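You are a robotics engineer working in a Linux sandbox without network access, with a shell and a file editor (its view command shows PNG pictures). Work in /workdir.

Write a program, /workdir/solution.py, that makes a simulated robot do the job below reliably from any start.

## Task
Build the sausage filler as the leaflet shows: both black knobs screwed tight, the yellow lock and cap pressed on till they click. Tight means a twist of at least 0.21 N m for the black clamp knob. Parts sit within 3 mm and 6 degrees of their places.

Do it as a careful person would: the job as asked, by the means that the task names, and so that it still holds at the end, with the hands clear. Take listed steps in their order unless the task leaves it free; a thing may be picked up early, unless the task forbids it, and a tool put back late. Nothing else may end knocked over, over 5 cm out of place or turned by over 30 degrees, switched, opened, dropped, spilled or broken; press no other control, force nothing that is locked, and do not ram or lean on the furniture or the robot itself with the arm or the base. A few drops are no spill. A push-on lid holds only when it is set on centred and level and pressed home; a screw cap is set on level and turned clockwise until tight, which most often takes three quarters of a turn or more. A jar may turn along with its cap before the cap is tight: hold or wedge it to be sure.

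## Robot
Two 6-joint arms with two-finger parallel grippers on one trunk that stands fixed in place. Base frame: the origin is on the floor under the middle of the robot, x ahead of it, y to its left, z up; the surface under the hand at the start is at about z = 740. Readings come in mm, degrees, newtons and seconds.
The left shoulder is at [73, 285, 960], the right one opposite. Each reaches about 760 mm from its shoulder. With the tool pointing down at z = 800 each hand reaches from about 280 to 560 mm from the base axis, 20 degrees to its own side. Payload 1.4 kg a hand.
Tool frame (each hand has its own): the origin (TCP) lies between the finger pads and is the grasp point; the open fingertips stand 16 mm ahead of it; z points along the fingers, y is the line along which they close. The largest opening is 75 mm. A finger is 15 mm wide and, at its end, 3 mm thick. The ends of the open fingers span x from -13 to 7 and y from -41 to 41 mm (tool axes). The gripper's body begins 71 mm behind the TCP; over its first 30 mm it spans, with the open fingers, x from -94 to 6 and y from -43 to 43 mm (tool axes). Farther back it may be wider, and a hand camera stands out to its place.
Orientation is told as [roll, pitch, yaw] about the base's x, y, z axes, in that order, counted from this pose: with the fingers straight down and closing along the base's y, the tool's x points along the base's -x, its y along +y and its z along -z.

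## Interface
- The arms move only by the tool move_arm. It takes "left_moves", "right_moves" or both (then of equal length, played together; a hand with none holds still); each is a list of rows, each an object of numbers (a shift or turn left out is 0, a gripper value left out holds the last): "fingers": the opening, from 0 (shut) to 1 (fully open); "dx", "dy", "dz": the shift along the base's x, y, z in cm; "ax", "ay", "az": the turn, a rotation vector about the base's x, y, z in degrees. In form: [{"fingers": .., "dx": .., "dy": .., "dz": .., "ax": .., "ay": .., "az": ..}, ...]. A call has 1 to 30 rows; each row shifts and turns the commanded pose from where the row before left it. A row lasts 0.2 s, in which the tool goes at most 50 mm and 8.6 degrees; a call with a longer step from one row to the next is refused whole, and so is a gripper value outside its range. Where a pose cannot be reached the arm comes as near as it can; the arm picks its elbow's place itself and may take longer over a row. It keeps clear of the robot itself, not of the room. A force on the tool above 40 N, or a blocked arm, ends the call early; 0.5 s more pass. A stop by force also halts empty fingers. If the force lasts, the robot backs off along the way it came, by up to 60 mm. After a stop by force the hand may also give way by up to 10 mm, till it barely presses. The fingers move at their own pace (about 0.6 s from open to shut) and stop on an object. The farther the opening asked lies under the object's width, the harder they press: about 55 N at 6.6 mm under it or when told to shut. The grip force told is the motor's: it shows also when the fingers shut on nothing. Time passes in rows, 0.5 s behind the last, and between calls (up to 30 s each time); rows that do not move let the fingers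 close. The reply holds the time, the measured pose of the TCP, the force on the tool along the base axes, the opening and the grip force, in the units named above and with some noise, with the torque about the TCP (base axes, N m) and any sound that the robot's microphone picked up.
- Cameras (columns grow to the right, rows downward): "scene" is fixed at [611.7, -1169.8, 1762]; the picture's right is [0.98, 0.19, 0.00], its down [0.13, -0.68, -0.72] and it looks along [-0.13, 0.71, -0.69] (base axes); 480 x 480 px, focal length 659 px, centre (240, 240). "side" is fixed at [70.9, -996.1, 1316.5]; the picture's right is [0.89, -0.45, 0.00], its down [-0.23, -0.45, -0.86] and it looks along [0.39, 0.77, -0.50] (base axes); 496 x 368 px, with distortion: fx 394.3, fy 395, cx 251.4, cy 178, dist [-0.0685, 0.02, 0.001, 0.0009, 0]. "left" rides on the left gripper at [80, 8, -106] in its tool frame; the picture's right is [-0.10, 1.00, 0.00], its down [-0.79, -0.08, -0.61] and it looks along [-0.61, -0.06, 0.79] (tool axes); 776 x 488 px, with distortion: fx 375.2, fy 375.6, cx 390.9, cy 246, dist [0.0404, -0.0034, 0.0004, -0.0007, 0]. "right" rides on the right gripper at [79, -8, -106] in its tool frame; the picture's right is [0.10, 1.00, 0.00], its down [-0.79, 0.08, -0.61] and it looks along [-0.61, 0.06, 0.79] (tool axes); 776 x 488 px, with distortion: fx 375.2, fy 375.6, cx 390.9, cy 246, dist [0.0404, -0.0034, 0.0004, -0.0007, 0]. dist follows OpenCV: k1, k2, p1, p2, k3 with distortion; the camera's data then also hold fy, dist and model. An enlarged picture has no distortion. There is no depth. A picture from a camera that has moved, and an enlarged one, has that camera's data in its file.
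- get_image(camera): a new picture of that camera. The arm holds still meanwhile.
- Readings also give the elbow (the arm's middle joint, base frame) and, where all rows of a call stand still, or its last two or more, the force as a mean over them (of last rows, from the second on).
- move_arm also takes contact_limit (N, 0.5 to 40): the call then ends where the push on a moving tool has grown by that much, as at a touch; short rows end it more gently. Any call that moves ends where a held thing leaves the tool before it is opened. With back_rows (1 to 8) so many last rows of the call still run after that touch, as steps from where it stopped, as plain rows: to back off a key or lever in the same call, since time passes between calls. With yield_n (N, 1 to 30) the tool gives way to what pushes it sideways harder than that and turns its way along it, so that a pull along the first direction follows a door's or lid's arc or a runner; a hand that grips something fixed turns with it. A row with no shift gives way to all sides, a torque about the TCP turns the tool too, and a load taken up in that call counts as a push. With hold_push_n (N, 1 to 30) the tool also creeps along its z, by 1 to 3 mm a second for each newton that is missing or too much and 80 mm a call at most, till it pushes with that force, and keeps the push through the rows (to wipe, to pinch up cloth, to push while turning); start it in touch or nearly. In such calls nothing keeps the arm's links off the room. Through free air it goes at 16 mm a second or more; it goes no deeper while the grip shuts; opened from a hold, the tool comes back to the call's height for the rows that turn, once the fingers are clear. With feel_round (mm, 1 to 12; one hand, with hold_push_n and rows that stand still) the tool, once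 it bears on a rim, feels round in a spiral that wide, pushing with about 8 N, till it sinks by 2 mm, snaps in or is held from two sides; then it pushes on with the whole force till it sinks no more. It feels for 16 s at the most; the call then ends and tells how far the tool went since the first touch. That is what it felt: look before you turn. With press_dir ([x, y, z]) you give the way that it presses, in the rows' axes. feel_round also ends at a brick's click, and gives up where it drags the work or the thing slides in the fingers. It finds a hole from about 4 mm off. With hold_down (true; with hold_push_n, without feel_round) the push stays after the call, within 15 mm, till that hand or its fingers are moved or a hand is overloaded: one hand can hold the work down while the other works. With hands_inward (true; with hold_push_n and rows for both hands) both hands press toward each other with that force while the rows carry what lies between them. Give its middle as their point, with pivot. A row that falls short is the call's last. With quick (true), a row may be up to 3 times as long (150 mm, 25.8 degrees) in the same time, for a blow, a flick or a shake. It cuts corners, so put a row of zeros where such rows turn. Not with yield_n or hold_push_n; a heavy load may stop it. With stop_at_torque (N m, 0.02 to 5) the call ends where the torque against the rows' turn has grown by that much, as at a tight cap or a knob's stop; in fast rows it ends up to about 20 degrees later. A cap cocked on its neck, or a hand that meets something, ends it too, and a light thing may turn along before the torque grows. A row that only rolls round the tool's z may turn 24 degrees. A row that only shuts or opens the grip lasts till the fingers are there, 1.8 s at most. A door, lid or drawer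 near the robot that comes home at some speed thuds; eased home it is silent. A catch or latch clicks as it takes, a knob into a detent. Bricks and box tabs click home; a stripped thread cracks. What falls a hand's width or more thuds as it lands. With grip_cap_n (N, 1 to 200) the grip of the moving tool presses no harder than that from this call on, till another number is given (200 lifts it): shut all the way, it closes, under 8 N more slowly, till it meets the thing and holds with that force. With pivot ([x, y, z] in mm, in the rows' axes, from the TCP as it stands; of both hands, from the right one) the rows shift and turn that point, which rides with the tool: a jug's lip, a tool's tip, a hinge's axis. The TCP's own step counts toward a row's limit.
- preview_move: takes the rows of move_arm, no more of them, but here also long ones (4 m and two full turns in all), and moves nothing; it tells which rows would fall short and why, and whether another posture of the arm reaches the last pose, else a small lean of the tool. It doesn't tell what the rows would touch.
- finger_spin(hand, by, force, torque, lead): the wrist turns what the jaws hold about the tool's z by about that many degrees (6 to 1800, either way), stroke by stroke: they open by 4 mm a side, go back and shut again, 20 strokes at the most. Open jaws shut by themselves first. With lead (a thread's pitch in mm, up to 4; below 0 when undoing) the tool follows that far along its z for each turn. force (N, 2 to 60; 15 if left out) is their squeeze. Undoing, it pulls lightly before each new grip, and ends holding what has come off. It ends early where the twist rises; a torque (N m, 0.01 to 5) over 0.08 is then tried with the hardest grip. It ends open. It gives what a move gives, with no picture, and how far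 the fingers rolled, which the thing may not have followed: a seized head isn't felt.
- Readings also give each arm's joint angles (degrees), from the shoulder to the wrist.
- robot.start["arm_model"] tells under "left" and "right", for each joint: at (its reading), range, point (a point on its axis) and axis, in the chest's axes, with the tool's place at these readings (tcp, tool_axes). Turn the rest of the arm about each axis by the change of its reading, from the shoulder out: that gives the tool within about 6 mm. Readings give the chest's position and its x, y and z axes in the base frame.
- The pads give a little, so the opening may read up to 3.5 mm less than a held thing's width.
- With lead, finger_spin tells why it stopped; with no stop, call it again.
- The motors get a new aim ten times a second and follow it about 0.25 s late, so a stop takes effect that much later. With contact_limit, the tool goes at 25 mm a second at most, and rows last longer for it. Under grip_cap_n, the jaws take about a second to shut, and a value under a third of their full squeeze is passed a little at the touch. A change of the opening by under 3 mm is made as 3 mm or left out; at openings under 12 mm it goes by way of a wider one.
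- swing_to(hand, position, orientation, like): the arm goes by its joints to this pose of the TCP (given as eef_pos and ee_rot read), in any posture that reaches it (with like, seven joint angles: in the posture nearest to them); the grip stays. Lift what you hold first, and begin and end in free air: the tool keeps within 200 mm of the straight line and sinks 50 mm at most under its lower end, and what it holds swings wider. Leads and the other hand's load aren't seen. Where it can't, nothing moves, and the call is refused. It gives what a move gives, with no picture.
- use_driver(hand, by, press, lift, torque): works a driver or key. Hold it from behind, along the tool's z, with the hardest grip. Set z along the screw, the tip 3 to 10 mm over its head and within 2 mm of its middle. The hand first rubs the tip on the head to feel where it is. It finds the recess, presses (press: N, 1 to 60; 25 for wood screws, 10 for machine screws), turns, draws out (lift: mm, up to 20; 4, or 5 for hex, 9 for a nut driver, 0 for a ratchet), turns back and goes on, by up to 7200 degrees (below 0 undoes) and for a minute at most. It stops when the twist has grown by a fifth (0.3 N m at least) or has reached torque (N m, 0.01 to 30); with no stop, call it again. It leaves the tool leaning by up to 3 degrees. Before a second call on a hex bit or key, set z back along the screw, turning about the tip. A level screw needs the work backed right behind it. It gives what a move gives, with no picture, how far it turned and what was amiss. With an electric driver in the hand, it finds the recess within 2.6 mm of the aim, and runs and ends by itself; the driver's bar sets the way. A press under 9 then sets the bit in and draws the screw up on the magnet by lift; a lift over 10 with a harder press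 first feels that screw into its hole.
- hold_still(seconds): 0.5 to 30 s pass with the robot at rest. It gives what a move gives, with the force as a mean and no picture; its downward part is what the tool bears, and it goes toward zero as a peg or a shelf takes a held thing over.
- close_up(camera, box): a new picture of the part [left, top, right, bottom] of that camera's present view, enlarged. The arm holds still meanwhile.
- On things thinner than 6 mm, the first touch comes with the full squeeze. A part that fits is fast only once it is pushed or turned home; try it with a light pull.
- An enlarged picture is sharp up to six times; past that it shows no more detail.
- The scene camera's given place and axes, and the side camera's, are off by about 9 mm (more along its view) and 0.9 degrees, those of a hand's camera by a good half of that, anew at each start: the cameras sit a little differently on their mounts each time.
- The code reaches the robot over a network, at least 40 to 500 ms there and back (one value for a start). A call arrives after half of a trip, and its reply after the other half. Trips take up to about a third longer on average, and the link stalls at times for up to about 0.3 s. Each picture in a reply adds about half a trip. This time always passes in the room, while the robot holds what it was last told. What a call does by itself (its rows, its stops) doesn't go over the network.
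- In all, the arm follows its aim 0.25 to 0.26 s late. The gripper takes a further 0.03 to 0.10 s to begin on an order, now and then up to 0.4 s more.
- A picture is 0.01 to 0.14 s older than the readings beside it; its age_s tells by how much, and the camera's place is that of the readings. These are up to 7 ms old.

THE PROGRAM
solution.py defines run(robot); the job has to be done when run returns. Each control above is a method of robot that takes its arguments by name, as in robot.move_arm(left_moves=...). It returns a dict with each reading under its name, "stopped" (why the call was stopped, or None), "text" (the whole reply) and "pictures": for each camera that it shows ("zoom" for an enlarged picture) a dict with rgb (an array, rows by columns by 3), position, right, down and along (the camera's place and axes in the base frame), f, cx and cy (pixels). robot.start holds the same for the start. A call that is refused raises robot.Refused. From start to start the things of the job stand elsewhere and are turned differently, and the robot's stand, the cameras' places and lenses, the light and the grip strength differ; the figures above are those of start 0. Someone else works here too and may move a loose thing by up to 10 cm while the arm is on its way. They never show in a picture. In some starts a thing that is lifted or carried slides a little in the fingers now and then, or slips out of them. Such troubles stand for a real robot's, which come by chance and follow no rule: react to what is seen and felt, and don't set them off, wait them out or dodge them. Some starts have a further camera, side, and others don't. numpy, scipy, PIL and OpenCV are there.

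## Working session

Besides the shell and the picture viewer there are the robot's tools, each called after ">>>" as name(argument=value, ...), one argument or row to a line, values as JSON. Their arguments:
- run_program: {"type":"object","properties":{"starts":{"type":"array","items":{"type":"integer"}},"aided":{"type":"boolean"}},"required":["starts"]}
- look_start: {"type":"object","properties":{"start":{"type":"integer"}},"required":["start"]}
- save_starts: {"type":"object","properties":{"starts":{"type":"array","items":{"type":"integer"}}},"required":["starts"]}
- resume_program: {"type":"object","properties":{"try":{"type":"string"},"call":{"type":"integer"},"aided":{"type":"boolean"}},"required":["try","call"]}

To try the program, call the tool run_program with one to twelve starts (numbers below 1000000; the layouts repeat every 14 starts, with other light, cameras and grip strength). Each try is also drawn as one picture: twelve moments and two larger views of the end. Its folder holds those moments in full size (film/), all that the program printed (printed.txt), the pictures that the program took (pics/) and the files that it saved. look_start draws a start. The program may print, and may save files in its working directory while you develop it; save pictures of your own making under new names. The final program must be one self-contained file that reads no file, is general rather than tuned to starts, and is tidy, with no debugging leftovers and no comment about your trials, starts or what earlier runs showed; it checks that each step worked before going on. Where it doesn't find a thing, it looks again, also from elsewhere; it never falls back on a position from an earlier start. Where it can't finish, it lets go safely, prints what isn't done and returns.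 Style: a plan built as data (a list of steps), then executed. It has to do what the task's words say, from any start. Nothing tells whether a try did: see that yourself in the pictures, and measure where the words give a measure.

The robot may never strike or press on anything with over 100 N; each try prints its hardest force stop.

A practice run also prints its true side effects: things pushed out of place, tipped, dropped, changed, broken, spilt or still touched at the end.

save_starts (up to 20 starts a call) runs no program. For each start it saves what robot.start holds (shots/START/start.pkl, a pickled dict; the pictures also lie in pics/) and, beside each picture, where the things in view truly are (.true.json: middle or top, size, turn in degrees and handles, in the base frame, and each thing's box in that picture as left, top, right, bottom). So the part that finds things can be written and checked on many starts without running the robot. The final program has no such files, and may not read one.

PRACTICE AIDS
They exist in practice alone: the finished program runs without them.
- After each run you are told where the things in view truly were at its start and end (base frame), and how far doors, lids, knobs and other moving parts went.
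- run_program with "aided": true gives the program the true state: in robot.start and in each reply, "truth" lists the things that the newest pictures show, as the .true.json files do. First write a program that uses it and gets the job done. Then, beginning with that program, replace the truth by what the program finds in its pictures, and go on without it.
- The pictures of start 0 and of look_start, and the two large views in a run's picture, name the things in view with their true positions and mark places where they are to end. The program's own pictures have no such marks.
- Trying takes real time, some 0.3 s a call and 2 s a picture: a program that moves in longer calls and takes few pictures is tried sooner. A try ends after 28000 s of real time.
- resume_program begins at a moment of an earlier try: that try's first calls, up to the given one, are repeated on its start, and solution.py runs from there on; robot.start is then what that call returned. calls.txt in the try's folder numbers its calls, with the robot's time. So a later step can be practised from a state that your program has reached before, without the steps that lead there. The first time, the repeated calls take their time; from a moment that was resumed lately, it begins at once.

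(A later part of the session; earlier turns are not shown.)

```bash
cd /workdir; sed -n 265,522p src/m_skills.py
```

```text
        if part.kind is LOCK and reach > 10:
            guesses += [at @ shift(z=20) @ turn("y", 180) for at in (part.at, *guesses)]
        seen, others = Body(part.shape, part.at, (4, 4, 2, 0.06, 0.06, 8)), self.scene.bodies(part)
        support, count = refit([view], seen, others, reach, guesses, True)
        if part.kind is WASHER and support < 0.8:
            tipped = Body(part.shape, seen.at, (3, 3, 1.5, 5, 5, 1))
            leaning_poses = [shift(*at[:2, 3], TABLE + 4.2) @ spin @ turn("x", 21) for at in (seen.at, part.at) for spin in spins(8)]
            better = refit([view], tipped, others, 5, leaning_poses, True)
            if better[0] > support + 0.05 and lean(tipped.at) > 8:
                support, count = better
                seen.at = part.stance = nearest_turn(WASHER, tipped.at, part.at)
        found = borne_out(support, count)
        if found:
            part.at = seen.at
        if found and part.kind is PISTON:
            self.sight_square(arm, part)
        return found

    def sight_square(self, arm, piston):
        """Corrects the piston's turn by a close look at its spindle's square end."""
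        view = self.rig.look(arm, carry(piston.at, around((0, 0, 165), (12, 12, 18))))
        tries = [Body(SPINDLE_END, piston.at @ turn("z", spin), (8, 8, 3, 0.1, 0.1, 8)) for spin in range(-45, 45, 15)]
        (support, count), best = max(((refit([view], end, arm.hand(), 5), end) for end in tries), key=lambda item: item[0])
        if support > 0.55 and count > 60:
            piston.at = piston.at @ turn("z", bearing((inverse(piston.at) @ best.at)[:, 0]))

    def sight_held(self, arm, reach, view=None):
        """Corrects the held part's pose in the fingers. Tells whether it was made out."""
        view, back = copy.copy(view or self.rig.look(arm, box(arm.held, reach))), inverse(arm.tool)
        view.camera = Body(None, arm.mount)
        others = [Body(body.shape, back @ body.at) for body in (*arm.hand(), *self.scene.bodies(arm.held))]
        seen = Body(arm.held.shape, arm.grip, (1.5, 0.5, 1.5, 1, 3, 1))
        found = borne_out(*refit([view], seen, others, reach, PIVOTS @ arm.grip))
        if found:
            arm.hold(arm.held, arm.tool @ seen.at)
        return found

    def sight_work(self, arm):
        """Corrects the pose of the base and all that is built on it."""
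        work = self.scene.work()
        if not refit_work(self.rig.look(arm), work, [*arm.hand(), *self.scene.loose], 10):
            raise Setback("the base is not where it was")
        self.scene.move_base(work.at)

    def watch(self, arm, spot, sink):
        """Brings the other hand's camera to where it sees this hand's work, if there is such a place."""
        watcher = self.rig.other(arm)
        self.spread(watcher, 0)
        for post in watch_posts(watcher, arm, self.scene, carry(self.scene.base.at, spot), sink)[:4]:
            with contextlib.suppress(Setback):
                if self.drive(watcher, post):
                    self.watcher = watcher
                    return

    def compare(self, arm, part, spot, host=None):
        """Looks at the work and at a part by it, most closely round a spot, and corrects both poses.

        A host is a built-in part whose seat is corrected too. Tells whether all was made out.
        """
        scene, rig = self.scene, self.rig
        close = around(carry(scene.base.at, spot), np.array([1, 1, 0.5]) * min(part.shape.reach + 8, 50))
        views, former = [rig.look(arm), rig.look(arm, close)], part.at
        if part is arm.held:
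            self.sight_held(arm, 4, views[part.shape.reach < 50])
        work, seen = scene.work(part), Body(part.shape, part.at, (1, 1, 1, 1, 1, 1) if part is arm.held else (3, 3, 3, 3, 3, 4))
        others = [*arm.hand(), *(body for body in scene.loose if body is not part)]
        refit_work(views[0], work, [seen, *others], 10)
        camera, starts = Body(None, np.eye(4)), [(np.zeros(3), seen.at)]
        if self.watcher:
            far = [rig.look(self.watcher, np.vstack([box(scene.base, 0), box(part, 0)])), rig.look(self.watcher, close)]
            moved = Body(work.shape, work.at, (5, 5, 5, 0.4, 0.4, 0.7))
            refit_work(far[0], moved, [seen, *others], 16, 0)
            camera = far[0].camera = far[1].camera = Body(None, work.at @ inverse(moved.at) @ far[0].camera.at)
            views, starts = views + far, []
            rays = [unit(close.mean(0) - view.eye) for view in views[::2]]
            for moved in seen_from_afar(far, arm, part, former, [work, *others]):
                starts += reconciled(seen, moved, *rays)
                if part is arm.held and norm(moved.middle - seen.middle) > 9:
                    slipped = Body(part.shape, moved.at, (3, 3, 3, 3, 3, 3))
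                    refit(views[:1], slipped, [work, *others], 12, [shift(*away * rays[1]) @ moved.at for away in (-6, 6)])
                    starts += reconciled(slipped, moved, *rays)
            camera.slack = 5, 5, 5, 0.4, 0.4, 0.4
        poses, tries = (work.at, camera.at), []
        for step, seen.at in starts:
            work.at, camera.at = shift(*step) @ poses
            supports = fit(views, [work, seen], others, (2.5, 1.2, 0.6))
            tries.append((sum(support * count / (count + 30) for support, count in supports), supports, work.at, seen.at, camera.at))
        _, supports, work.at, seen.at, camera.at = max(tries, key=lambda item: item[0])
        least = 0.56 if part is arm.held and part.kind is not PISTON else 0.42
        if supports[0][0] < 0.58 or supports[1][0] < least or not all(borne_out(*support) for support in supports):
            return False
        if host:
            upright = work.at @ nudged(host.place, between(host.place, host.seat) * (0, 0, 0, 0, 0, 1))
            work.shape, moved = scene.work(host).shape, Body(host.shape, upright, (0.4, 0.4, 0.3, 0.2, 0.2, 1))
            if borne_out(*fit(views, [work, seen, moved], others, (2, 1, 0.5))[2]):
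                host.seat = inverse(work.at) @ moved.at
        scene.move_base(work.at)
        if part is arm.held:
            arm.hold(part, seen.at)
        else:
            part.at = nearest_turn(part.kind, seen.at, part.at)
        return True

    # ---- taking and setting down

    def take(self, part, move):
        """Picks a part up. Tells whether it lay as the move expects; if not, the move has to be planned anew."""
        arm, grip = move.arm, move.grip
        self.move, part.at, part.stance = move, move.source, move.source
        self.spread(arm, grip.opening)
        grip.cost += 1
        self.travel(arm, arm.reach(shift(z=HOVER) @ part.at @ grip.approach))
        grip.cost -= 1
        if not self.sight(arm, part, 16):
            raise Setback(f"the {part.kind.name} is not where it was")
        change = between(move.source, part.at)
        if norm(change[:3]) > 12 or norm(change[3:]) > 7:
            part.lay(part.at)
            return False
        grip.cost += 1
        self.glide(arm, shift(z=16) @ part.at @ grip.approach)
        self.sight(arm, part, 5)
        self.grasp(arm, part, grip, HOVER)
        grip.cost -= 1
        return True

    def grasp(self, arm, part, grip, height):
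        """Comes down on a part from just above it, shuts the fingers and lifts it by that height."""
        tool = part.at @ grip.approach
        self.settle(arm, shift(z=16) @ tool, np.zeros(3), 2.0, 2)
        self.glide(arm, tool, 6)
        self.settle(arm, tool, np.zeros(3), 2.2, 3)
        self.rig.fingers(arm, 0)
        if not grips_well(arm, grip):
            raise Setback(f"the fingers missed the {part.kind.name}")
        held = inverse(arm.tool) @ tool @ inverse(grip.tool)
        arm.hold(part, arm.tool @ nudged(held, between(held, inverse(grip.tool)) * (0, 1, 0, 1, 0, 1)))
        self.rise(arm, height)
        if not self.sight_held(arm, 6) or not grips_well(arm, grip):
            raise Setback(f"the {part.kind.name} is not in the fingers")

    def let_go(self, arm, grip, height):
        arm.held = None
        self.glide(arm, arm.tool, free=False)
        self.rig.fingers(arm, freed(grip))
        self.rise(arm, height)

    def lay_down(self, move, hold):
        """Sets the held part down at the move's goal, with the tool at that pose on it."""
        arm, part, self.move = move.arm, move.arm.held, move
        self.travel(arm, arm.reach(shift(z=HOVER) @ move.goal @ hold))
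        self.rise(arm, carry(move.goal, part.shape.skin)[:, 2].min() - 2 - part.skin[:, 2].min(), 6)
        self.let_go(arm, move.grip, HOVER)
        part.stance = move.goal
        part.lay(part.at)
        if not self.sight(arm, part, 16):
            raise Setback(f"the {part.kind.name} is not where it was laid")
        part.lay(part.at)

    def park(self, part, taken=False, step=None, depth=2):
        """Lays a part on a free spot outside the cells that are taken, other parts out of its way first."""
        scene, stage = self.scene, staged(step or last_fitting(part.kind), self.scene.site)
        for _ in range(4):
            others = [other for other in scene.loose if other is not part]
            move = plan_parking(self.arms, scene, part, taken | scene.bench(), scene.obstacles(), stage)
            if move and self.take(part, move):
                return self.lay_down(move, move.grip.tool)
            if not move:
                move = depth and plan_parking(self.arms, scene, part, taken | scene.bench(), scene.obstacles(*others), stage)
                if not move:
                    break
                blockers, needed = in_the_way(move, HOVER, others)
                for blocker in blockers:
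                    self.park(blocker, taken | needed, depth=depth - 1)
        raise Stuck(f"the {part.kind.name} cannot be moved")

    def uncover(self, kind):
        """Looks again for a part that has not been seen, then behind the larger loose parts."""
        covers = sorted(self.scene.loose, key=lambda part: -part.shape.reach)[:2]
        for cover in (None, *covers):
            if not self.scene.lying(kind):
                if cover in self.scene.loose:
                    self.park(cover, footprint(cover, 60))
                self.rest()
                self.look_round()
        if not self.scene.lying(kind):
            raise Setback(f"the {kind.name} is not to be seen")

    def fetch(self, step):
        """Takes a part for a step in such a way that it can be built in. Gives the move."""
        scene = self.scene

        def easiest(*ignored):
            moves = [(plan_move(self.arms, part, stage.seat, stage.rise, *[scene.obstacles(part, *ignored)] * 2), part)
                     for part in scene.lying(step.kind)]
            return min(moves, key=lambda item: item[0].cost if item[0] else np.inf)

        self.uncover(step.kind)
        for _ in range(6):
            stage = staged(step, scene.base.at)
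            move, part = easiest()
            if move and self.take(part, move):
                return move
            if not move:
                move, part = easiest(*scene.loose)
                others = [other for other in scene.loose if other is not part]
                blockers, needed = in_the_way(move, stage.rise, others) if move else ([], False)
                for blocker in blockers:
                    self.park(blocker, needed)
                if not blockers:
                    self.park(part, step=step)
        raise Setback(f"the {step.kind.name} cannot be taken")

    # ---- making room for the work

    def place_base(self, step):
        """Draws the base by its rods to where the hands can do all steps well, loose parts out of its way first."""
        scene, needs = self.scene, bench_needs()
        for _ in range(5):
            hitches = ((draw, plan_hitch(self.arms, draw, scene.obstacles(scene.base, *draw.in_the_way)))
                       for draw in plan_draws(self.arms, scene, needs))
            draw = next((draw for draw, hitch in hitches if hitch), None)
            if draw is None:
                break
            scene.planned = draw.goal
            for part in draw.in_the_way:
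                self.park(part, draw.swept)
            for part in crowded(self.arms, scene, scene.loose, draw.goal, 12):
                with contextlib.suppress(Stuck):
                    self.park(part, draw.swept)
            hitch = plan_hitch(self.arms, draw, scene.obstacles(scene.base))
            if hitch:
                self.pull(*hitch, draw)
        scene.planned = None

    def clear_bench(self, step):
        """Moves away the loose parts that the growing filler would shut in."""
        for part in crowded(self.arms, self.scene, self.scene.loose, self.scene.base.at, 4):
            with contextlib.suppress(Stuck):
                self.park(part)

    def pull(self, arm, tools, draw):
        """Holds a rod and leads it across the table, with more force where the hand stays behind."""
        self.spread(arm, 34)
        self.travel(arm, arm.reach(tools[0]))
        self.glide(arm, tools[1], 8)
        self.rig.fingers(arm, 0)
        if abs(arm.opening - 2 * ROD_RADIUS + 1) > 3.5:
            raise Setback("the fingers missed the rod")
        way, force, reached = unit((tools[-2] - tools[1])[:3, 3]), 8.0, arm.tool
        for tool in (*tools[2:-1], *[tools[-2]] * 4):
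            if (tools[-2] - arm.tool)[:3, 3] @ way < 4 or not self.glide(arm, tool, 7, free=False, force=force * way):
                break
            force, reached = np.clip(force + 0.25 * (tool - arm.tool)[:3, 3] @ way, 0, 20), arm.tool
        self.glide(arm, arm.tool, free=False)
        holds_rod = arm.opening > ROD_RADIUS
        self.rig.fingers(arm, 34)
        gaps = [((arm.tool if holds_rod else reached) - tool)[:2, 3] for tool in tools[1:-1]]
```

```bash
cd /workdir; cat src/k_scene.py; cat /tmp/c6.out | tail
```

```text
# ---------------------------------------------------------------- what stands where

CELL, CORNER, CELLS = 4.0, np.array([100.0, -800.0]), (225, 400)
GROUND = np.dstack([*np.meshgrid(*(low + CELL * np.arange(n) for low, n in zip(CORNER, CELLS))),
                    np.full(CELLS[::-1], TABLE)])


def on_map(image, points):
    cells = np.rint((np.asarray(points)[..., :2] - CORNER) / CELL).astype(int).clip(0, np.subtract(CELLS, 1))
    return image[cells[..., 1], cells[..., 0]]


def morph(mask, operation, size):
    disc = cv2.getStructuringElement(cv2.MORPH_ELLIPSE, (size, size))
    return cv2.morphologyEx(mask.astype(np.uint8), operation, disc) > 0


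def floor_maps(shots):
    """For each cell of the table: how far the pictures agree that it is bare, and that it bears wood."""
    bare, wood, seen = np.zeros((3, *CELLS[::-1]))
    for shot in shots:
        view = view_of(shot)
        edges = cv2.morphologyEx(cv2.GaussianBlur(view.tone[..., 1], (0, 0), 1), cv2.MORPH_GRADIENT, np.ones((3, 3)))
        plain = morph(hue_mask(view, "grey") & (edges < 0.065), cv2.MORPH_OPEN, 7)
        weight = (view.project(GROUND)[1] > 50) * (300 / np.linalg.norm(GROUND - view.eye, axis=2)) ** 3
        for total, mask, level in ((bare, plain, 0), (wood, hue_mask(view, "wood"), 7), (seen, view.clear, 0)):
            total += weight * from_above(view, mask.astype(np.float32), TABLE + level, CORNER, CELLS, CELL)
    return bare / (seen + 1e-3), wood / (seen + 1e-3)


def table_top(bare):
    """The cells of the table: the hull of the largest bare patch."""
    patches = cv2.findContours(morph(bare > 0.6, cv2.MORPH_OPEN, 7).astype(np.uint8), cv2.RETR_EXTERNAL,
                               cv2.CHAIN_APPROX_SIMPLE)[0]
    hull = cv2.convexHull(max(patches, key=cv2.contourArea))
    return cv2.fillConvexPoly(np.zeros(bare.shape, np.uint8), hull, 1) > 0


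def find_leaflet(bare):
    """The leaflet: a straight foot with bare table before it and print behind it."""
    dark, reach, best = (1 - bare).astype(np.float32), 64, (-1, None)
    offsets = np.dstack(np.meshgrid(*[CELL * np.arange(-reach, reach + 1)] * 2))
    for yaw in range(-70, 71, 2):
        depth, along = np.moveaxis(offsets @ turn("z", yaw)[:2, :2], 2, 0)
        strips = [((depth > low) & (depth < high) & (np.abs(along) < 210)).astype(np.float32)
                  for low, high in ((-24, -10), (-4, 4), (10, 110))]
        before, foot, behind = (cv2.filter2D(dark, -1, strip / strip.sum()) for strip in strips)
        score = (foot - before) * np.minimum(np.minimum(behind, 0.9 - behind), 0.3)
        row, column = np.unravel_index(score.argmax(), score.shape)
        if score[row, column] > best[0]:
            best = (score[row, column], shift(*GROUND[row, column]) @ turn("z", yaw))
    return Body(LEAFLET, best[1])


class Part(Body):
    """A part of the filler. Once built in, it has a place on the base and a seat, where it was seen to sit."""

    def __init__(self, kind, at):
        super().__init__(kind.shape, at)
        self.kind, self.stance, self.place, self.seat = kind, at, None, None

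    def lay(self, at):
        """Puts the part there and turns it that way, but as high and as upright as its stance has it."""
        spin = (at @ inverse(self.stance))[:2, :2]
        self.at = turn("z", bearing((spin[0, 0] + spin[1, 1], spin[1, 0] - spin[0, 1]))) @ self.stance
        self.at[:2, 3] = at[:2, 3]


def judge(view, mask, kind, at, others, play=5.0):
    """Fits a lying part to a view. Gives the edges' support, the share of the part in view, and the pose."""
    body = Body(kind.shape, at, (play, play, 0.7, 1, 1, 6))
    skin = carry(at, kind.shape.skin[:150])
    share = view.sees(skin, others).mean()
    if share < 0.4:
        return 0.0, 0.0, at
    support = fit([view], [body], others, (play, 2.5, 1.2))[0][0]
    skin = carry(body.at @ inverse(at), skin)
    pixels = view.project(skin[view.sees(skin, (body, *others))])[0].astype(int)
    hue = mask[pixels[:, 1], pixels[:, 0]].mean() if len(pixels) else 0.0
    return support * min(hue / 0.55, 1), share, body.at


def spot_parts(view, mask, kind, stances, spot, reach, others, least=0.2):
    """The poses round a spot at which one view may show such a part, with their support."""
    found, tried = [], []
    step = float(np.clip(kind.shape.reach / 12, 1.5, 3))
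    for score, at in scan(view, kind.shape, mask.astype(np.uint8), stances, spot, reach, step)[:40]:
        if len(tried) < 3 and score > least and all(norm(between(at, old) * (1, 1, 1, .3, .3, .3)) > 12 for old in tried):
            tried.append(at)
            least = max(least, 0.7 * score)
            support, _, at = judge(view, mask, kind, at, others)
            found.append((support, at))
    return [item for item in found if item[0] > 0.45]


def lying(kind, level):
    return shift(z=TABLE + level) @ kind.yaws @ kind.lying


def find_parts(shots, stances, marks, others, depth):
    """Looks for the kinds of parts, in their stances, in the best few pictures of each marked patch of the table.

    Gives parts, each with how well all pictures bear it out.
    """
    spots, counts = np.unique(np.round(GROUND[marks][:, :2] / 100) * 100, axis=0, return_counts=True)
    spots, sights, guesses = spots[counts > 5], [], []
    if not len(spots) or not stances:
        return []
    corners = np.array([around((*spot, TABLE + 20), np.array([50, 50, 20])) for spot in spots])
    for shot in shots:
        view = view_of(shot)
        seen = view.sees(corners.reshape(-1, 3), others).reshape(len(spots), -1).mean(1)
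        sights.append(np.sqrt(seen) / np.linalg.norm(corners.mean(1) - view.eye, axis=1))
    for shot, sight in zip(shots, sights):
        view = view_of(shot)
        masks = {hue: hue_mask(view, hue) for hue in {kind.hue for kind in stances}}
        for spot, kind in itertools.product(spots[sight > np.sort(sights, 0)[-depth - 1]], stances):
            found = spot_parts(view, masks[kind.hue], kind, stances[kind], spot, 58, others)
            guesses += [(support, Part(kind, at)) for support, at in found]
    kept = []
    for _, part in sorted(guesses, key=lambda guess: -guess[0]):
        if all(old.kind is not part.kind or norm(old.middle - part.middle) > 6 for old in kept):
            kept.append(part)
    return sorted(zip(merits(shots, kept, others, 0.0), kept), key=lambda item: -item[0])


def merits(shots, parts, others, trust):
    """How well the pictures bear each part out; one that they hardly show gets the trust."""
    sums = np.tile((0.1 * trust, 0.1), (len(parts), 1))
    for view in map(view_of, shots if parts else ()):
        masks = {hue: hue_mask(view, hue) for hue in {part.kind.hue for part in parts}}
        for total, part in zip(sums, parts):
            support, share, _ = judge(view, masks[part.kind.hue], part.kind, part.at, [b for b in others if b is not part])
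            total += share * (300 / norm(part.middle - view.eye)) ** 2 * np.array([support, 1])
    return sums[:, 0] / sums[:, 1]


def footprint(body, margin):
    """The cells of the table that lie under a body or near it."""
    cells = np.rint((body.skin[:, :2] - CORNER) / CELL).astype(np.int32)
    mask = cv2.fillConvexPoly(np.zeros(CELLS[::-1], np.uint8), cv2.convexHull(cells), 1)
    return morph(mask, cv2.MORPH_DILATE, 2 * int(margin / CELL) + 1)


def distance_map(free):
    return cv2.distanceTransform(free.astype(np.uint8), cv2.DIST_L2, 5) * CELL - CELL / 2


class Boards:
    """The low wooden rests, as far as the floor map shows them."""

    def __init__(self, wood):
        self.away = distance_map(~wood)

    def gaps(self, points):
        return np.maximum(on_map(self.away, points), points[:, 2] - TABLE - 15)


class Scene:
    """Where things stand, as last seen."""

    def __init__(self, base):
        self.base, self.parts = Body(BASE, base), []
        self.leaflet = self.wood = self.boards = self.room = self.planned = None
        self.rests = {}

    @property
    def built(self):
        return [part for part in self.parts if part.seat is not None]

    @property
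    def loose(self):
        return [part for part in self.parts if part.seat is None]

    def lying(self, kind):
        return [part for part in self.loose if part.kind is kind]

    def part_on(self, seat):
        return min(self.built, key=lambda part: norm((part.place - seat)[:3, 3]))

    def move_base(self, at):
        self.base.at = at
        for part in self.built:
            part.at = at @ part.seat

    def work(self, *without):
        """The base and what is built on it, as one body that stands level."""
        whole = Group([Body(BASE, np.eye(4)), *(Body(part.shape, part.seat) for part in self.built if part not in without)])
        return Body(whole, shift(*self.base.at[:3, 3]) @ turn("z", bearing(self.base.at[:, 0])), (3, 3, 3, 0.25, 0.25, 0.7))

    def bodies(self, *without):
        return [body for body in (self.base, self.leaflet, *self.rests.values(), *self.parts) if body not in without]

    def obstacles(self, *without):
        return [body for body in (self.boards, *self.bodies()) if body not in without]

    @property
    def site(self):
        """The base's pose for the work on it."""
        return self.base.at if self.planned is None else self.planned

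    def bench(self):
        """The cells of the table that the work on the base needs."""
        return footprint(Body(BASE, self.site), 40) | footprint(Body(NOZZLE.shape, self.site @ NOZZLE_SEAT), 40)

    def lacks(self, kind):
        return kind.count - sum(part.kind is kind for part in self.parts)

    def take_in(self, shots):
        """Finds the loose parts anew in pictures of the whole table and, the first time, what else stands on it."""
        bare, wood = floor_maps(shots)
        top, first = table_top(bare), self.leaflet is None
        self.leaflet = self.leaflet or find_leaflet(bare)
        self.parts = self.built + list(itertools.compress(self.loose, merits(shots, self.loose, self.bodies(), 1.0) > 0.5))
        reach = np.minimum(*(np.linalg.norm(GROUND[..., :2] - SHOULDER[:2] * (1, side), axis=2) for side in (1, -1)))
        marks = (bare < 0.72) & (reach < 770) & (GROUND[..., 0] > 180) & morph(top, cv2.MORPH_ERODE, 5)
        known = [footprint(body, 8 if body is self.leaflet else 12) for body in (self.leaflet, self.base, *self.loose)]
        marks = morph(marks & ~np.any(known, 0), cv2.MORPH_OPEN, 3)
        for kinds, depth in ((KINDS[:-2], 2), (KINDS[-2:], 2), (KINDS, 8)):
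            stances = {kind: lying(kind, kind.perch * (first or depth == 2)) for kind in kinds if self.lacks(kind)}
            for merit, part in find_parts(shots, stances, marks, self.bodies(), depth):
                apart = all(min(old.distance(part.skin).min(), part.distance(old.skin).min()) > -3 for old in self.parts)
                apart &= all(norm(old.middle - part.middle) > 18 for old in self.parts)
                if merit > 0.5 and apart and self.lacks(part.kind):
                    part.stance = stances[part.kind][0]
                    part.lay(part.at)
                    self.parts.append(part)
                    marks &= ~footprint(part, 14)
            marks &= ~morph(wood > 0.3, cv2.MORPH_DILATE, 3)
        if first:
            self.map_out(shots, top, wood > 0.3)
        perched = [footprint(part, 26) for part in self.loose if on_map(self.wood, part.skin).mean() > 0.15]
        self.boards = Boards(self.wood & ~np.any(perched, 0))

    def map_out(self, shots, top, wood):
        """Notes the rests, and how far each cell of the table is from them, the leaflet and the table's edge."""
        for part in self.parts:
            level = levelled(part.at)
            if part.kind is BRIDGE:
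                self.rests[BRIDGE] = Body(BRIDGE_REST, level)
            if part.kind is RING:
                self.rests[RING] = find_seal_board(shots, level, self.bodies())
            if part.kind.hue == "yellow":
                wood &= ~footprint(part, 12)
        fixed = np.any([footprint(body, 0) for body in (self.leaflet, *self.rests.values())], 0)
        wood = morph(morph(wood & ~morph(fixed, cv2.MORPH_DILATE, 9), cv2.MORPH_CLOSE, 5), cv2.MORPH_OPEN, 5)
        self.wood = wood
        self.room = distance_map(top & ~wood & ~fixed & (GROUND[..., 0] > 175))


def find_seal_board(shots, guess, others):
    """The square board under the ring."""
    tries = [Body(SEAL_BOARD, guess @ turn("z", yaw)) for yaw in range(0, 90, 10)]
    merits = np.zeros(len(tries))
    for view in map(view_of, shots):
        if view.sees(tries[0].skin[:100], others).mean() > 0.5 and norm(guess[:3, 3] - view.eye) < 550:
            for k, board in enumerate(tries):
                support, count = fit([view], [Body(SEAL_BOARD, board.at, (3, 3, 1, 1, 1, 4))], others, (5, 2.5, 1.2))[0]
                merits[k] += support * count
    return tries[int((2 * merits + np.roll(merits, 1) + np.roll(merits, -1)).argmax())]
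```

```bash
cd /workdir; cat src/c_parts.py
```

```text
# ---------------------------------------------------------------- the things

ROD_X, ROD_RADIUS, ROD_TOP = 72.1, 3.95, 203.0
CUP_FLOOR, CUP_TOP, SOCKET_TOP = 55.1, 67.0, 59.6
SLOT_BACK, SLOT_FRONT = -56.1, -61.8
NOZZLE_SEAT, LOCK_SEAT = shift(0, -56.5, 34) @ turn("x", 90), shift(0, -58.95, SOCKET_TOP)
KNOB_SEATS, CAP_SEAT = (shift(ROD_X, 0, 183), shift(-ROD_X, 0, 183)), shift(z=226)


def mirrored(side, low, high):
    xs = sorted((side * low[0], side * high[0]))
    return Block((xs[0], *low[1:]), (xs[1], *high[1:]))


def base_shape(rough=False):
    """The base about its cup's axis, the socket towards -y. The rough one has only the edges that red borders on."""
    solids = [Block((-94.3, -69.3, 5), (94.3, 59.3, 11.4)), Tube(51, 12, CUP_FLOOR), Tube(51, CUP_FLOOR, 65, 45.8),
              Tube(51, 65, CUP_TOP, 47.5), Block((-25.8, SLOT_BACK, 12), (25.8, -44, SOCKET_TOP))]
    edges = [circle(51.05, CUP_TOP), circle(47.5, CUP_TOP), circle(13.8, CUP_FLOOR, count=36),
             line((-18.6, SLOT_BACK, SOCKET_TOP), (18.6, SLOT_BACK, SOCKET_TOP), 10)]
    walls = [(0, 0, 15, 60, 51.05, 51.05)]
    for s in (1, -1):
        solids += [mirrored(s, (18.6, -65.9, 12), (25.8, SLOT_BACK, SOCKET_TOP)),
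                   mirrored(s, (12, -65.9, 12), (18.6, SLOT_FRONT, SOCKET_TOP)),
                   Tube(ROD_RADIUS, 12, ROD_TOP - 1, at=(s * ROD_X, 0)),
                   Tube(7.6, 12, 19, at=(s * ROD_X, 0)), Tube(7.6, 164, 171, at=(s * ROD_X, 0))]
        edges += [line((s * x, -65.9, 15), (s * x, -65.9, 50), 10) for x in (25.85, 11.95)]
        corners = [(11.95, -65.9), (11.95, SLOT_FRONT), (18.6, SLOT_FRONT), (18.6, SLOT_BACK)]
        edges += [line((s * a[0], a[1], SOCKET_TOP), (s * b[0], b[1], SOCKET_TOP)) for a, b in zip(corners, corners[1:])]
        edges.append(circle(2.9, ROD_TOP, (s * ROD_X, 0), 16))
        walls += [(s * ROD_X, 0, 25, 160, ROD_RADIUS, ROD_RADIUS), (s * ROD_X, 0, 175, 202, ROD_RADIUS, ROD_RADIUS)]
    corners = [(-1, -1), (1, -1), (1, 1), (-1, 1)]
    for a, b in zip(corners, corners[1:] + corners[:1]):
        inward = -np.r_[np.add(a, b), 0]
        edges += [line((94.5 * a[0], 64.5 * a[1] - 5.05, z), (94.5 * b[0], 64.5 * b[1] - 5.05, z), 24, facing)
                  for z, facing in ((11.5, inward), (5.0, -inward))]
    return Shape(solids, edges[2:3] + edges[-8:]) if rough else Shape(solids, edges, walls)


def finger_shape():
    """One finger in the tool's axes, its pad on y = 0, as the hand's camera sees its outline."""
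    outer = [(6.05, 3.09, 15), (6.4, 7.64, -11.36), (6.96, 25.3, -54.36)]
    lower = [(5.04, 0.07, 16), (-4.76, 0.07, 16), (-17.28, 0.07, 2.03), (-38.97, 1.5, -22.06)]
    edges = [line(a, b, 14) for a, b in zip(outer, outer[1:])] + [line((6.05, 0.3, 16), (6.05, 2, 16))]
    edges += [line(a, b, 10, (0, -1, 0)) for a, b in zip(lower, lower[1:])]
    return Shape([Block((0, 3, -40), (1, 4, -39))], edges)


def nozzle_shape():
    """The nozzle along z from the back of its flange; y points up."""
    edges = [circle(8.15, 90), circle(6.1, 90)] + [line((x, 17.4, 0), (x, 17.4, 4.8)) for x in (-17.7, 17.7)]
    edges += [rectangle(17.7, 17.3, z) for z in (0, 4.8)]
    solids = [slab(17.5, 17.1, 0.2, 4.6), Tube(10.4, 4.6, 22), Tube(9.2, 22, 46), Tube(8, 46, 90)]
    return Shape(solids, edges, [(0, 0, 4.8, 18, 10.55, 10.55), (0, 0, 18, 73, 10.55, 8.15), (0, 0, 73, 90, 8.15, 8.15)])


def lock_shape():
    edges = [rectangle(20, 6.45, 0), rectangle(20, 6.45, 18.05), rectangle(18, 4.45, 20.05), uprights(20, 6.45, 0, 18),
             rectangle(17.65, 2.5, -6.05), rectangle(16.65, 1.5, -7.05), uprights(17.65, 2.5, -6, 0)]
    return Shape([slab(19.8, 6.25, 0.2, 18), slab(18, 4.45, 18, 19.9), slab(17.45, 2.3, -6.1, 0.2)], edges)


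def ring_shape(radius, bore, top, bottom=0.0):
    edges = [circle(r, z) for r in (radius, bore) for z in (bottom, top)]
    walls = [(0, 0, bottom, top, radius, radius)] if top - bottom > 8 else []
    return Shape([Tube(radius - 0.1, bottom, top, bore + 0.1)], edges, walls)


def seal_shape():
    return Shape([Tube(44.7, 1, 3.2, 28.1), Tube(43.9, 0, 3.9, 28.1)], [circle(44.85, 3.3), circle(45, 1), circle(28, 4), circle(28, 0.1)])


def barrel_shape():
    edges = [circle(45.05, 108.9, count=30), circle(41.95, 110.1), circle(45.05, 1)]
    return Shape([Tube(44.9, 0, 109, 42.05), Tube(44.2, 109, 110, 42.05)], edges, [(0, 0, 3, 107, 45.05, 45.05)])


def piston_shape(whole=True):
    """The piston, or only its spindle's square end and pin."""
    solids = [Tube(5.8, 24, 153), slab(4.25, 4.25, 153, 168), Tube(3.3, 168, 178.5)]
    edges = [circle(2.4, 179.2, count=12), rectangle(4.46, 4.46, 167.9), rectangle(3.46, 3.46, 168.9),
             uprights(4.46, 4.46, 154, 167.9, 8 if whole else 20)]
    walls = [(0, 0, 169, 178, 3.45, 3.45)]
    if whole:
        solids += [Tube(41.2, 0, 14.9), Tube(13.8, 15, 24.9)]
        edges += [circle(41.35, 15), circle(41.35, 1.3), circle(14, 25, count=30)]
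        walls.append((0, 0, 27, 150, 5.95, 5.95))
    return Shape(solids, edges, walls)


def bridge_shape():
    edges = [rectangle(88, 21.9, 0), rectangle(88, 21.9, 9.6), uprights(88, 21.9, 0, 9.6), circle(7.64, 9.6)]
    return Shape([slab(87.9, 21.8, 0, 9.5)], edges + [circle(4.67, 9.6, (x, 0)) for x in (-ROD_X, ROD_X)])


def wheel_shape():
    solids = [Tube(44.3, 0, 12, 35.5), Tube(42.3, 12, 13.9, 35.5), slab(10.7, 10.7, 0, 13.7),
              slab(35.5, 3.3, 2, 7.2), slab(3.3, 35.5, 2, 7.2)]
    edges = [circle(r, z, count=48) for r, z in ((44.4, 2), (44.4, 11.9), (42.4, 14), (35.4, 14), (35.4, 0.3))]
    edges += [rectangle(10.8, 10.8, 13.8), rectangle(4.92, 4.92, 13.8)]
    for angle, y in itertools.product((0, 90, 180, 270), (-3.4, 3.4)):
        edges.append(line(*carry(turn("z", angle), [(10.8, y, 7.3), (35.4, y, 7.3)])))
    return Shape(solids, edges)


def cap_shape():
    return Shape([Tube(8.9, 0, 15), Tube(4, 15, 16.8)], [circle(9, 0), circle(9, 15)], [(0, 0, 0, 15, 9, 9)])


BASE, ROUGH_BASE, SPINDLE_END, FINGER = base_shape(), base_shape(True), piston_shape(False), finger_shape()
SEAL_BOARD = Shape([slab(50, 50, 0, 8)], [rectangle(50, 50, 8)])
BRIDGE_REST = Shape([slab(75, 28, 0, 8)] + [Block((x - 3, -28, 8), (x + 3, 28, 15.8)) for x in (-48, 48)])
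LEAFLET = Shape([Block((0, -210, 0), (195, 210, 265), [(-2, 0, 1, 0)])])
BLADE = Shape([Block((-60, -0.6, -11), (7.2, 9, 16.8), [(0, 1, 0.172, 6.5), (-1, 0, 0.92, 20.2)]),
               Block((-96, -0.6, -75), (7.2, 27, -11), [(0, 1, 0.41, 3.9), (-1, 0, 0.92, 20.2)])])
PALM = Shape([Block((-96, -46, -130), (9, 46, -62))])
HOUSING = Shape([Block((-99, -49, -108), (12, 49, -66)), Block((-84, -40, -225), (-4, 40, -108)),
                 Block((-4, -16, -130), (66, 16, -96)), Block((64, -22, -124), (96, 22, -90), [(0.8, 0, 0.6, 13)])])
STAND = Shape([Block((120, -465, 828), (163, 465, 897))])
PAD = np.array([(6.2, -60), (6.2, 16), (-4.8, 16), (-74.7, -60)])


# ---------------------------------------------------------------- ways to hold them

@dataclass
class Grip:
    """The tool's pose on a part, and the fingers' gap on it and on the way to it.

    A rough grip only moves a part about. A grip that comes in askew turns the part square as the fingers shut.
    """
    tool: np.ndarray
    width: float
    opening: float
    cost: float = 0.0
    rough: bool = False
    skew: np.ndarray = None

    @property
    def approach(self):
        return self.tool if self.skew is None else self.skew @ self.tool


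def pinch(point, heading, tilt, depth):
    """The tool's pose with the point in the middle of the pads and the fingertips that far below it."""
    corners = carry(hand_at((0, 0, 0), 0, tilt), np.c_[PAD[:, 0], np.zeros(4), PAD[:, 1]])
    low = int(corners[:, 2].argmin())
    level = corners[low, 2] + depth
    sides = [np.interp(level, side[:, 2], side[:, 0]) for side in (corners[low::-1], corners[low:])]
    return shift(*point) @ turn("z", heading) @ hand_at((-np.mean(sides), 0, -level), 0, tilt)


TILTS = (-24, -12, 0, 10, 18, 26, 34, 41, 47, 53)


def pinches(points, headings, depth, width, opening, cost=0.0, rough=False, frame=np.eye(4), tilts=TILTS):
    return [Grip(frame @ pinch(point, heading, tilt, depth), width, opening, cost + (abs(tilt - 8) / 35) ** 2, rough)
            for point, heading, tilt in itertools.product(points, headings, tilts)]


def leaning(grips, angle):
    """Rough grips that lean to either side about the lower fingertip, for parts that lie close to something tall."""
    found = []
    for grip, side in itertools.product(grips, (1, -1)):
        tip = grip.tool @ shift(0, side * (grip.width / 2 + 4), 16)
        tool = tip @ turn("x", side * angle) @ inverse(tip) @ grip.tool
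        depth = (inverse(grip.tool) @ tool)[2, 3]
        found.append(Grip(grip.tool @ shift(z=depth), grip.width, grip.width + 12, grip.cost + 3, True,
                          tool @ shift(z=-depth) @ inverse(grip.tool)))
    return found


def upright_grips(height, depth, width, opening, lean):
    grips = pinches([(0, 0, height)], (0,), depth, width, opening)
    return grips + leaning(grips[1:3], lean)


def nozzle_grips():
    """Grips on the tube that keep clear of the flange, and rough ones on the flange's edges."""
    grips, lying, flange = [], turn("x", -90) @ turn("z", -90), slab(17.8, 18, 0, 4.8)
    for along, roll in itertools.product((19, 27, 36, 46), (0, -15, 15, -30, 30)):
        cost = abs(along - 24) / 30 + abs(roll) / 25
        grips += pinches([(along, 0, 0)], (0, 180), 10.5, 20, 38, cost, frame=turn("z", roll) @ lying)
    rim = np.vstack([np.linspace(a, b, 30) for a, b in zip(PAD, PAD[1:])])
    pads = np.vstack([np.insert(rim, 1, y, axis=1) for y in (-12, 12)])
    grips = [grip for grip in grips if flange.distance(carry(grip.tool, pads)).min() > 2.5]
    return grips + pinches([(2.4, 0, 4)], (0, 180), 10, 35.6, 52, 2, True, lying, TILTS + (60,))


def lock_grips():
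    lying, tilts = turn("x", -90), (-31, -26, 28, 36, 42, 47, 53)
    ends = pinches([(0, -13, 0)], (90, -90), 5.6, 40, 56, frame=lying, tilts=tilts)
    rough = (pinches([(0, -10, 0)], (90, -90), 5.6, 40, 56, 0.2, True, lying)
             + pinches([(0, -6.5, 0)], (0, 180), 5.6, 27, 44, 0.5, True, lying))
    return ends + rough + leaning([grip for k, grip in enumerate(rough) if k % len(TILTS) < 3], 9)


def bridge_grips():
    grips = pinches([(x, 0, 5) for x in (0, -15, 15)], (0,), 6.5, 44, 62)
    return grips + [replace(grip, opening=75, cost=grip.cost + abs(skew) / 12, skew=turn("z", skew))
                    for grip in grips[:len(TILTS)] for skew in (-34, -25, -14, 14, 25, 34)]


def spins(count):
    return np.array([turn("z", angle) for angle in np.arange(count) * 360 / count])


@dataclass(eq=False)
class Kind:
    """A kind of part: how it looks, how it lies on the table, which turns leave it the same, how to hold it."""
    name: str
    shape: Shape
    hue: str
    lying: np.ndarray
    yaws: np.ndarray
    symmetry: np.ndarray
    grips: list
    weight: float
    count: int = 1
    perch: float = 0.0

    @property
    def centre(self):
        return self.shape.skin.mean(0)


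ROUND, FLAT = spins(24), np.eye(4)
NOZZLE = Kind("nozzle", nozzle_shape(), "white", shift(0, 42, 18.1) @ turn("x", 96.6), spins(30), spins(1),
              nozzle_grips(), 0.3)
LOCK = Kind("yellow lock", lock_shape(), "yellow", shift(0, 6.5, 6.45) @ turn("x", 90), spins(24), spins(2),
            lock_grips(), 0.1)
RING = Kind("blue ring", seal_shape(), "blue", FLAT, spins(1), ROUND,
            pinches([(0, 36.5, 2), (0, -36.5, 2)], (0,), 4.2, 18, 32), 0.2, perch=14)
BARREL = Kind("barrel", barrel_shape(), "white", FLAT, spins(1), ROUND,
              pinches([(0, 43.5, 101), (0, -43.5, 101)], (0,), 10, 3, 24, tilts=TILTS + (61,)), 2.0)
PISTON = Kind("piston", piston_shape(), "white", FLAT, spins(1), spins(4),
              pinches([(0, 0, 128)], range(0, 90, 15), 14, 13, 56, tilts=TILTS[3:] + (62, 70, 78)), 2.0)
BRIDGE = Kind("red bridge", bridge_shape(), "red", FLAT, spins(48)[:24], spins(2), bridge_grips(), 1.0,
              perch=16)
WASHER = Kind("washer", ring_shape(12, 4.45, 3.9), "white", FLAT, spins(1), ROUND,
              upright_grips(2.2, 2.2, 24, 38, 4.5), 0.0, 2)
KNOB = Kind("black knob", ring_shape(15.05, 4.28, 16.9, 4.1), "black", FLAT, spins(1), ROUND,
            upright_grips(10.5, 7.5, 30, 46, 16), 0.2, 2)
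WHEEL = Kind("hand wheel", wheel_shape(), "black", FLAT, spins(24)[:6], spins(4),
             pinches([(0, 0, 11.3)], (0,), 3.6, 21.6, 36)
             + [Grip(turn("z", 45) @ grip.tool, 9, 24, grip.cost + 1.5)
                for grip in pinches([(0, 40, 8), (0, -40, 8)], (0,), 6, 9, 24)], 0.6)
CAP = Kind("yellow cap", cap_shape(), "yellow", FLAT, spins(1), ROUND, upright_grips(9, 6.5, 18, 34, 16), 0.0)
KINDS = (BRIDGE, RING, WHEEL, BARREL, PISTON, LOCK, KNOB, CAP, NOZZLE, WASHER)
```

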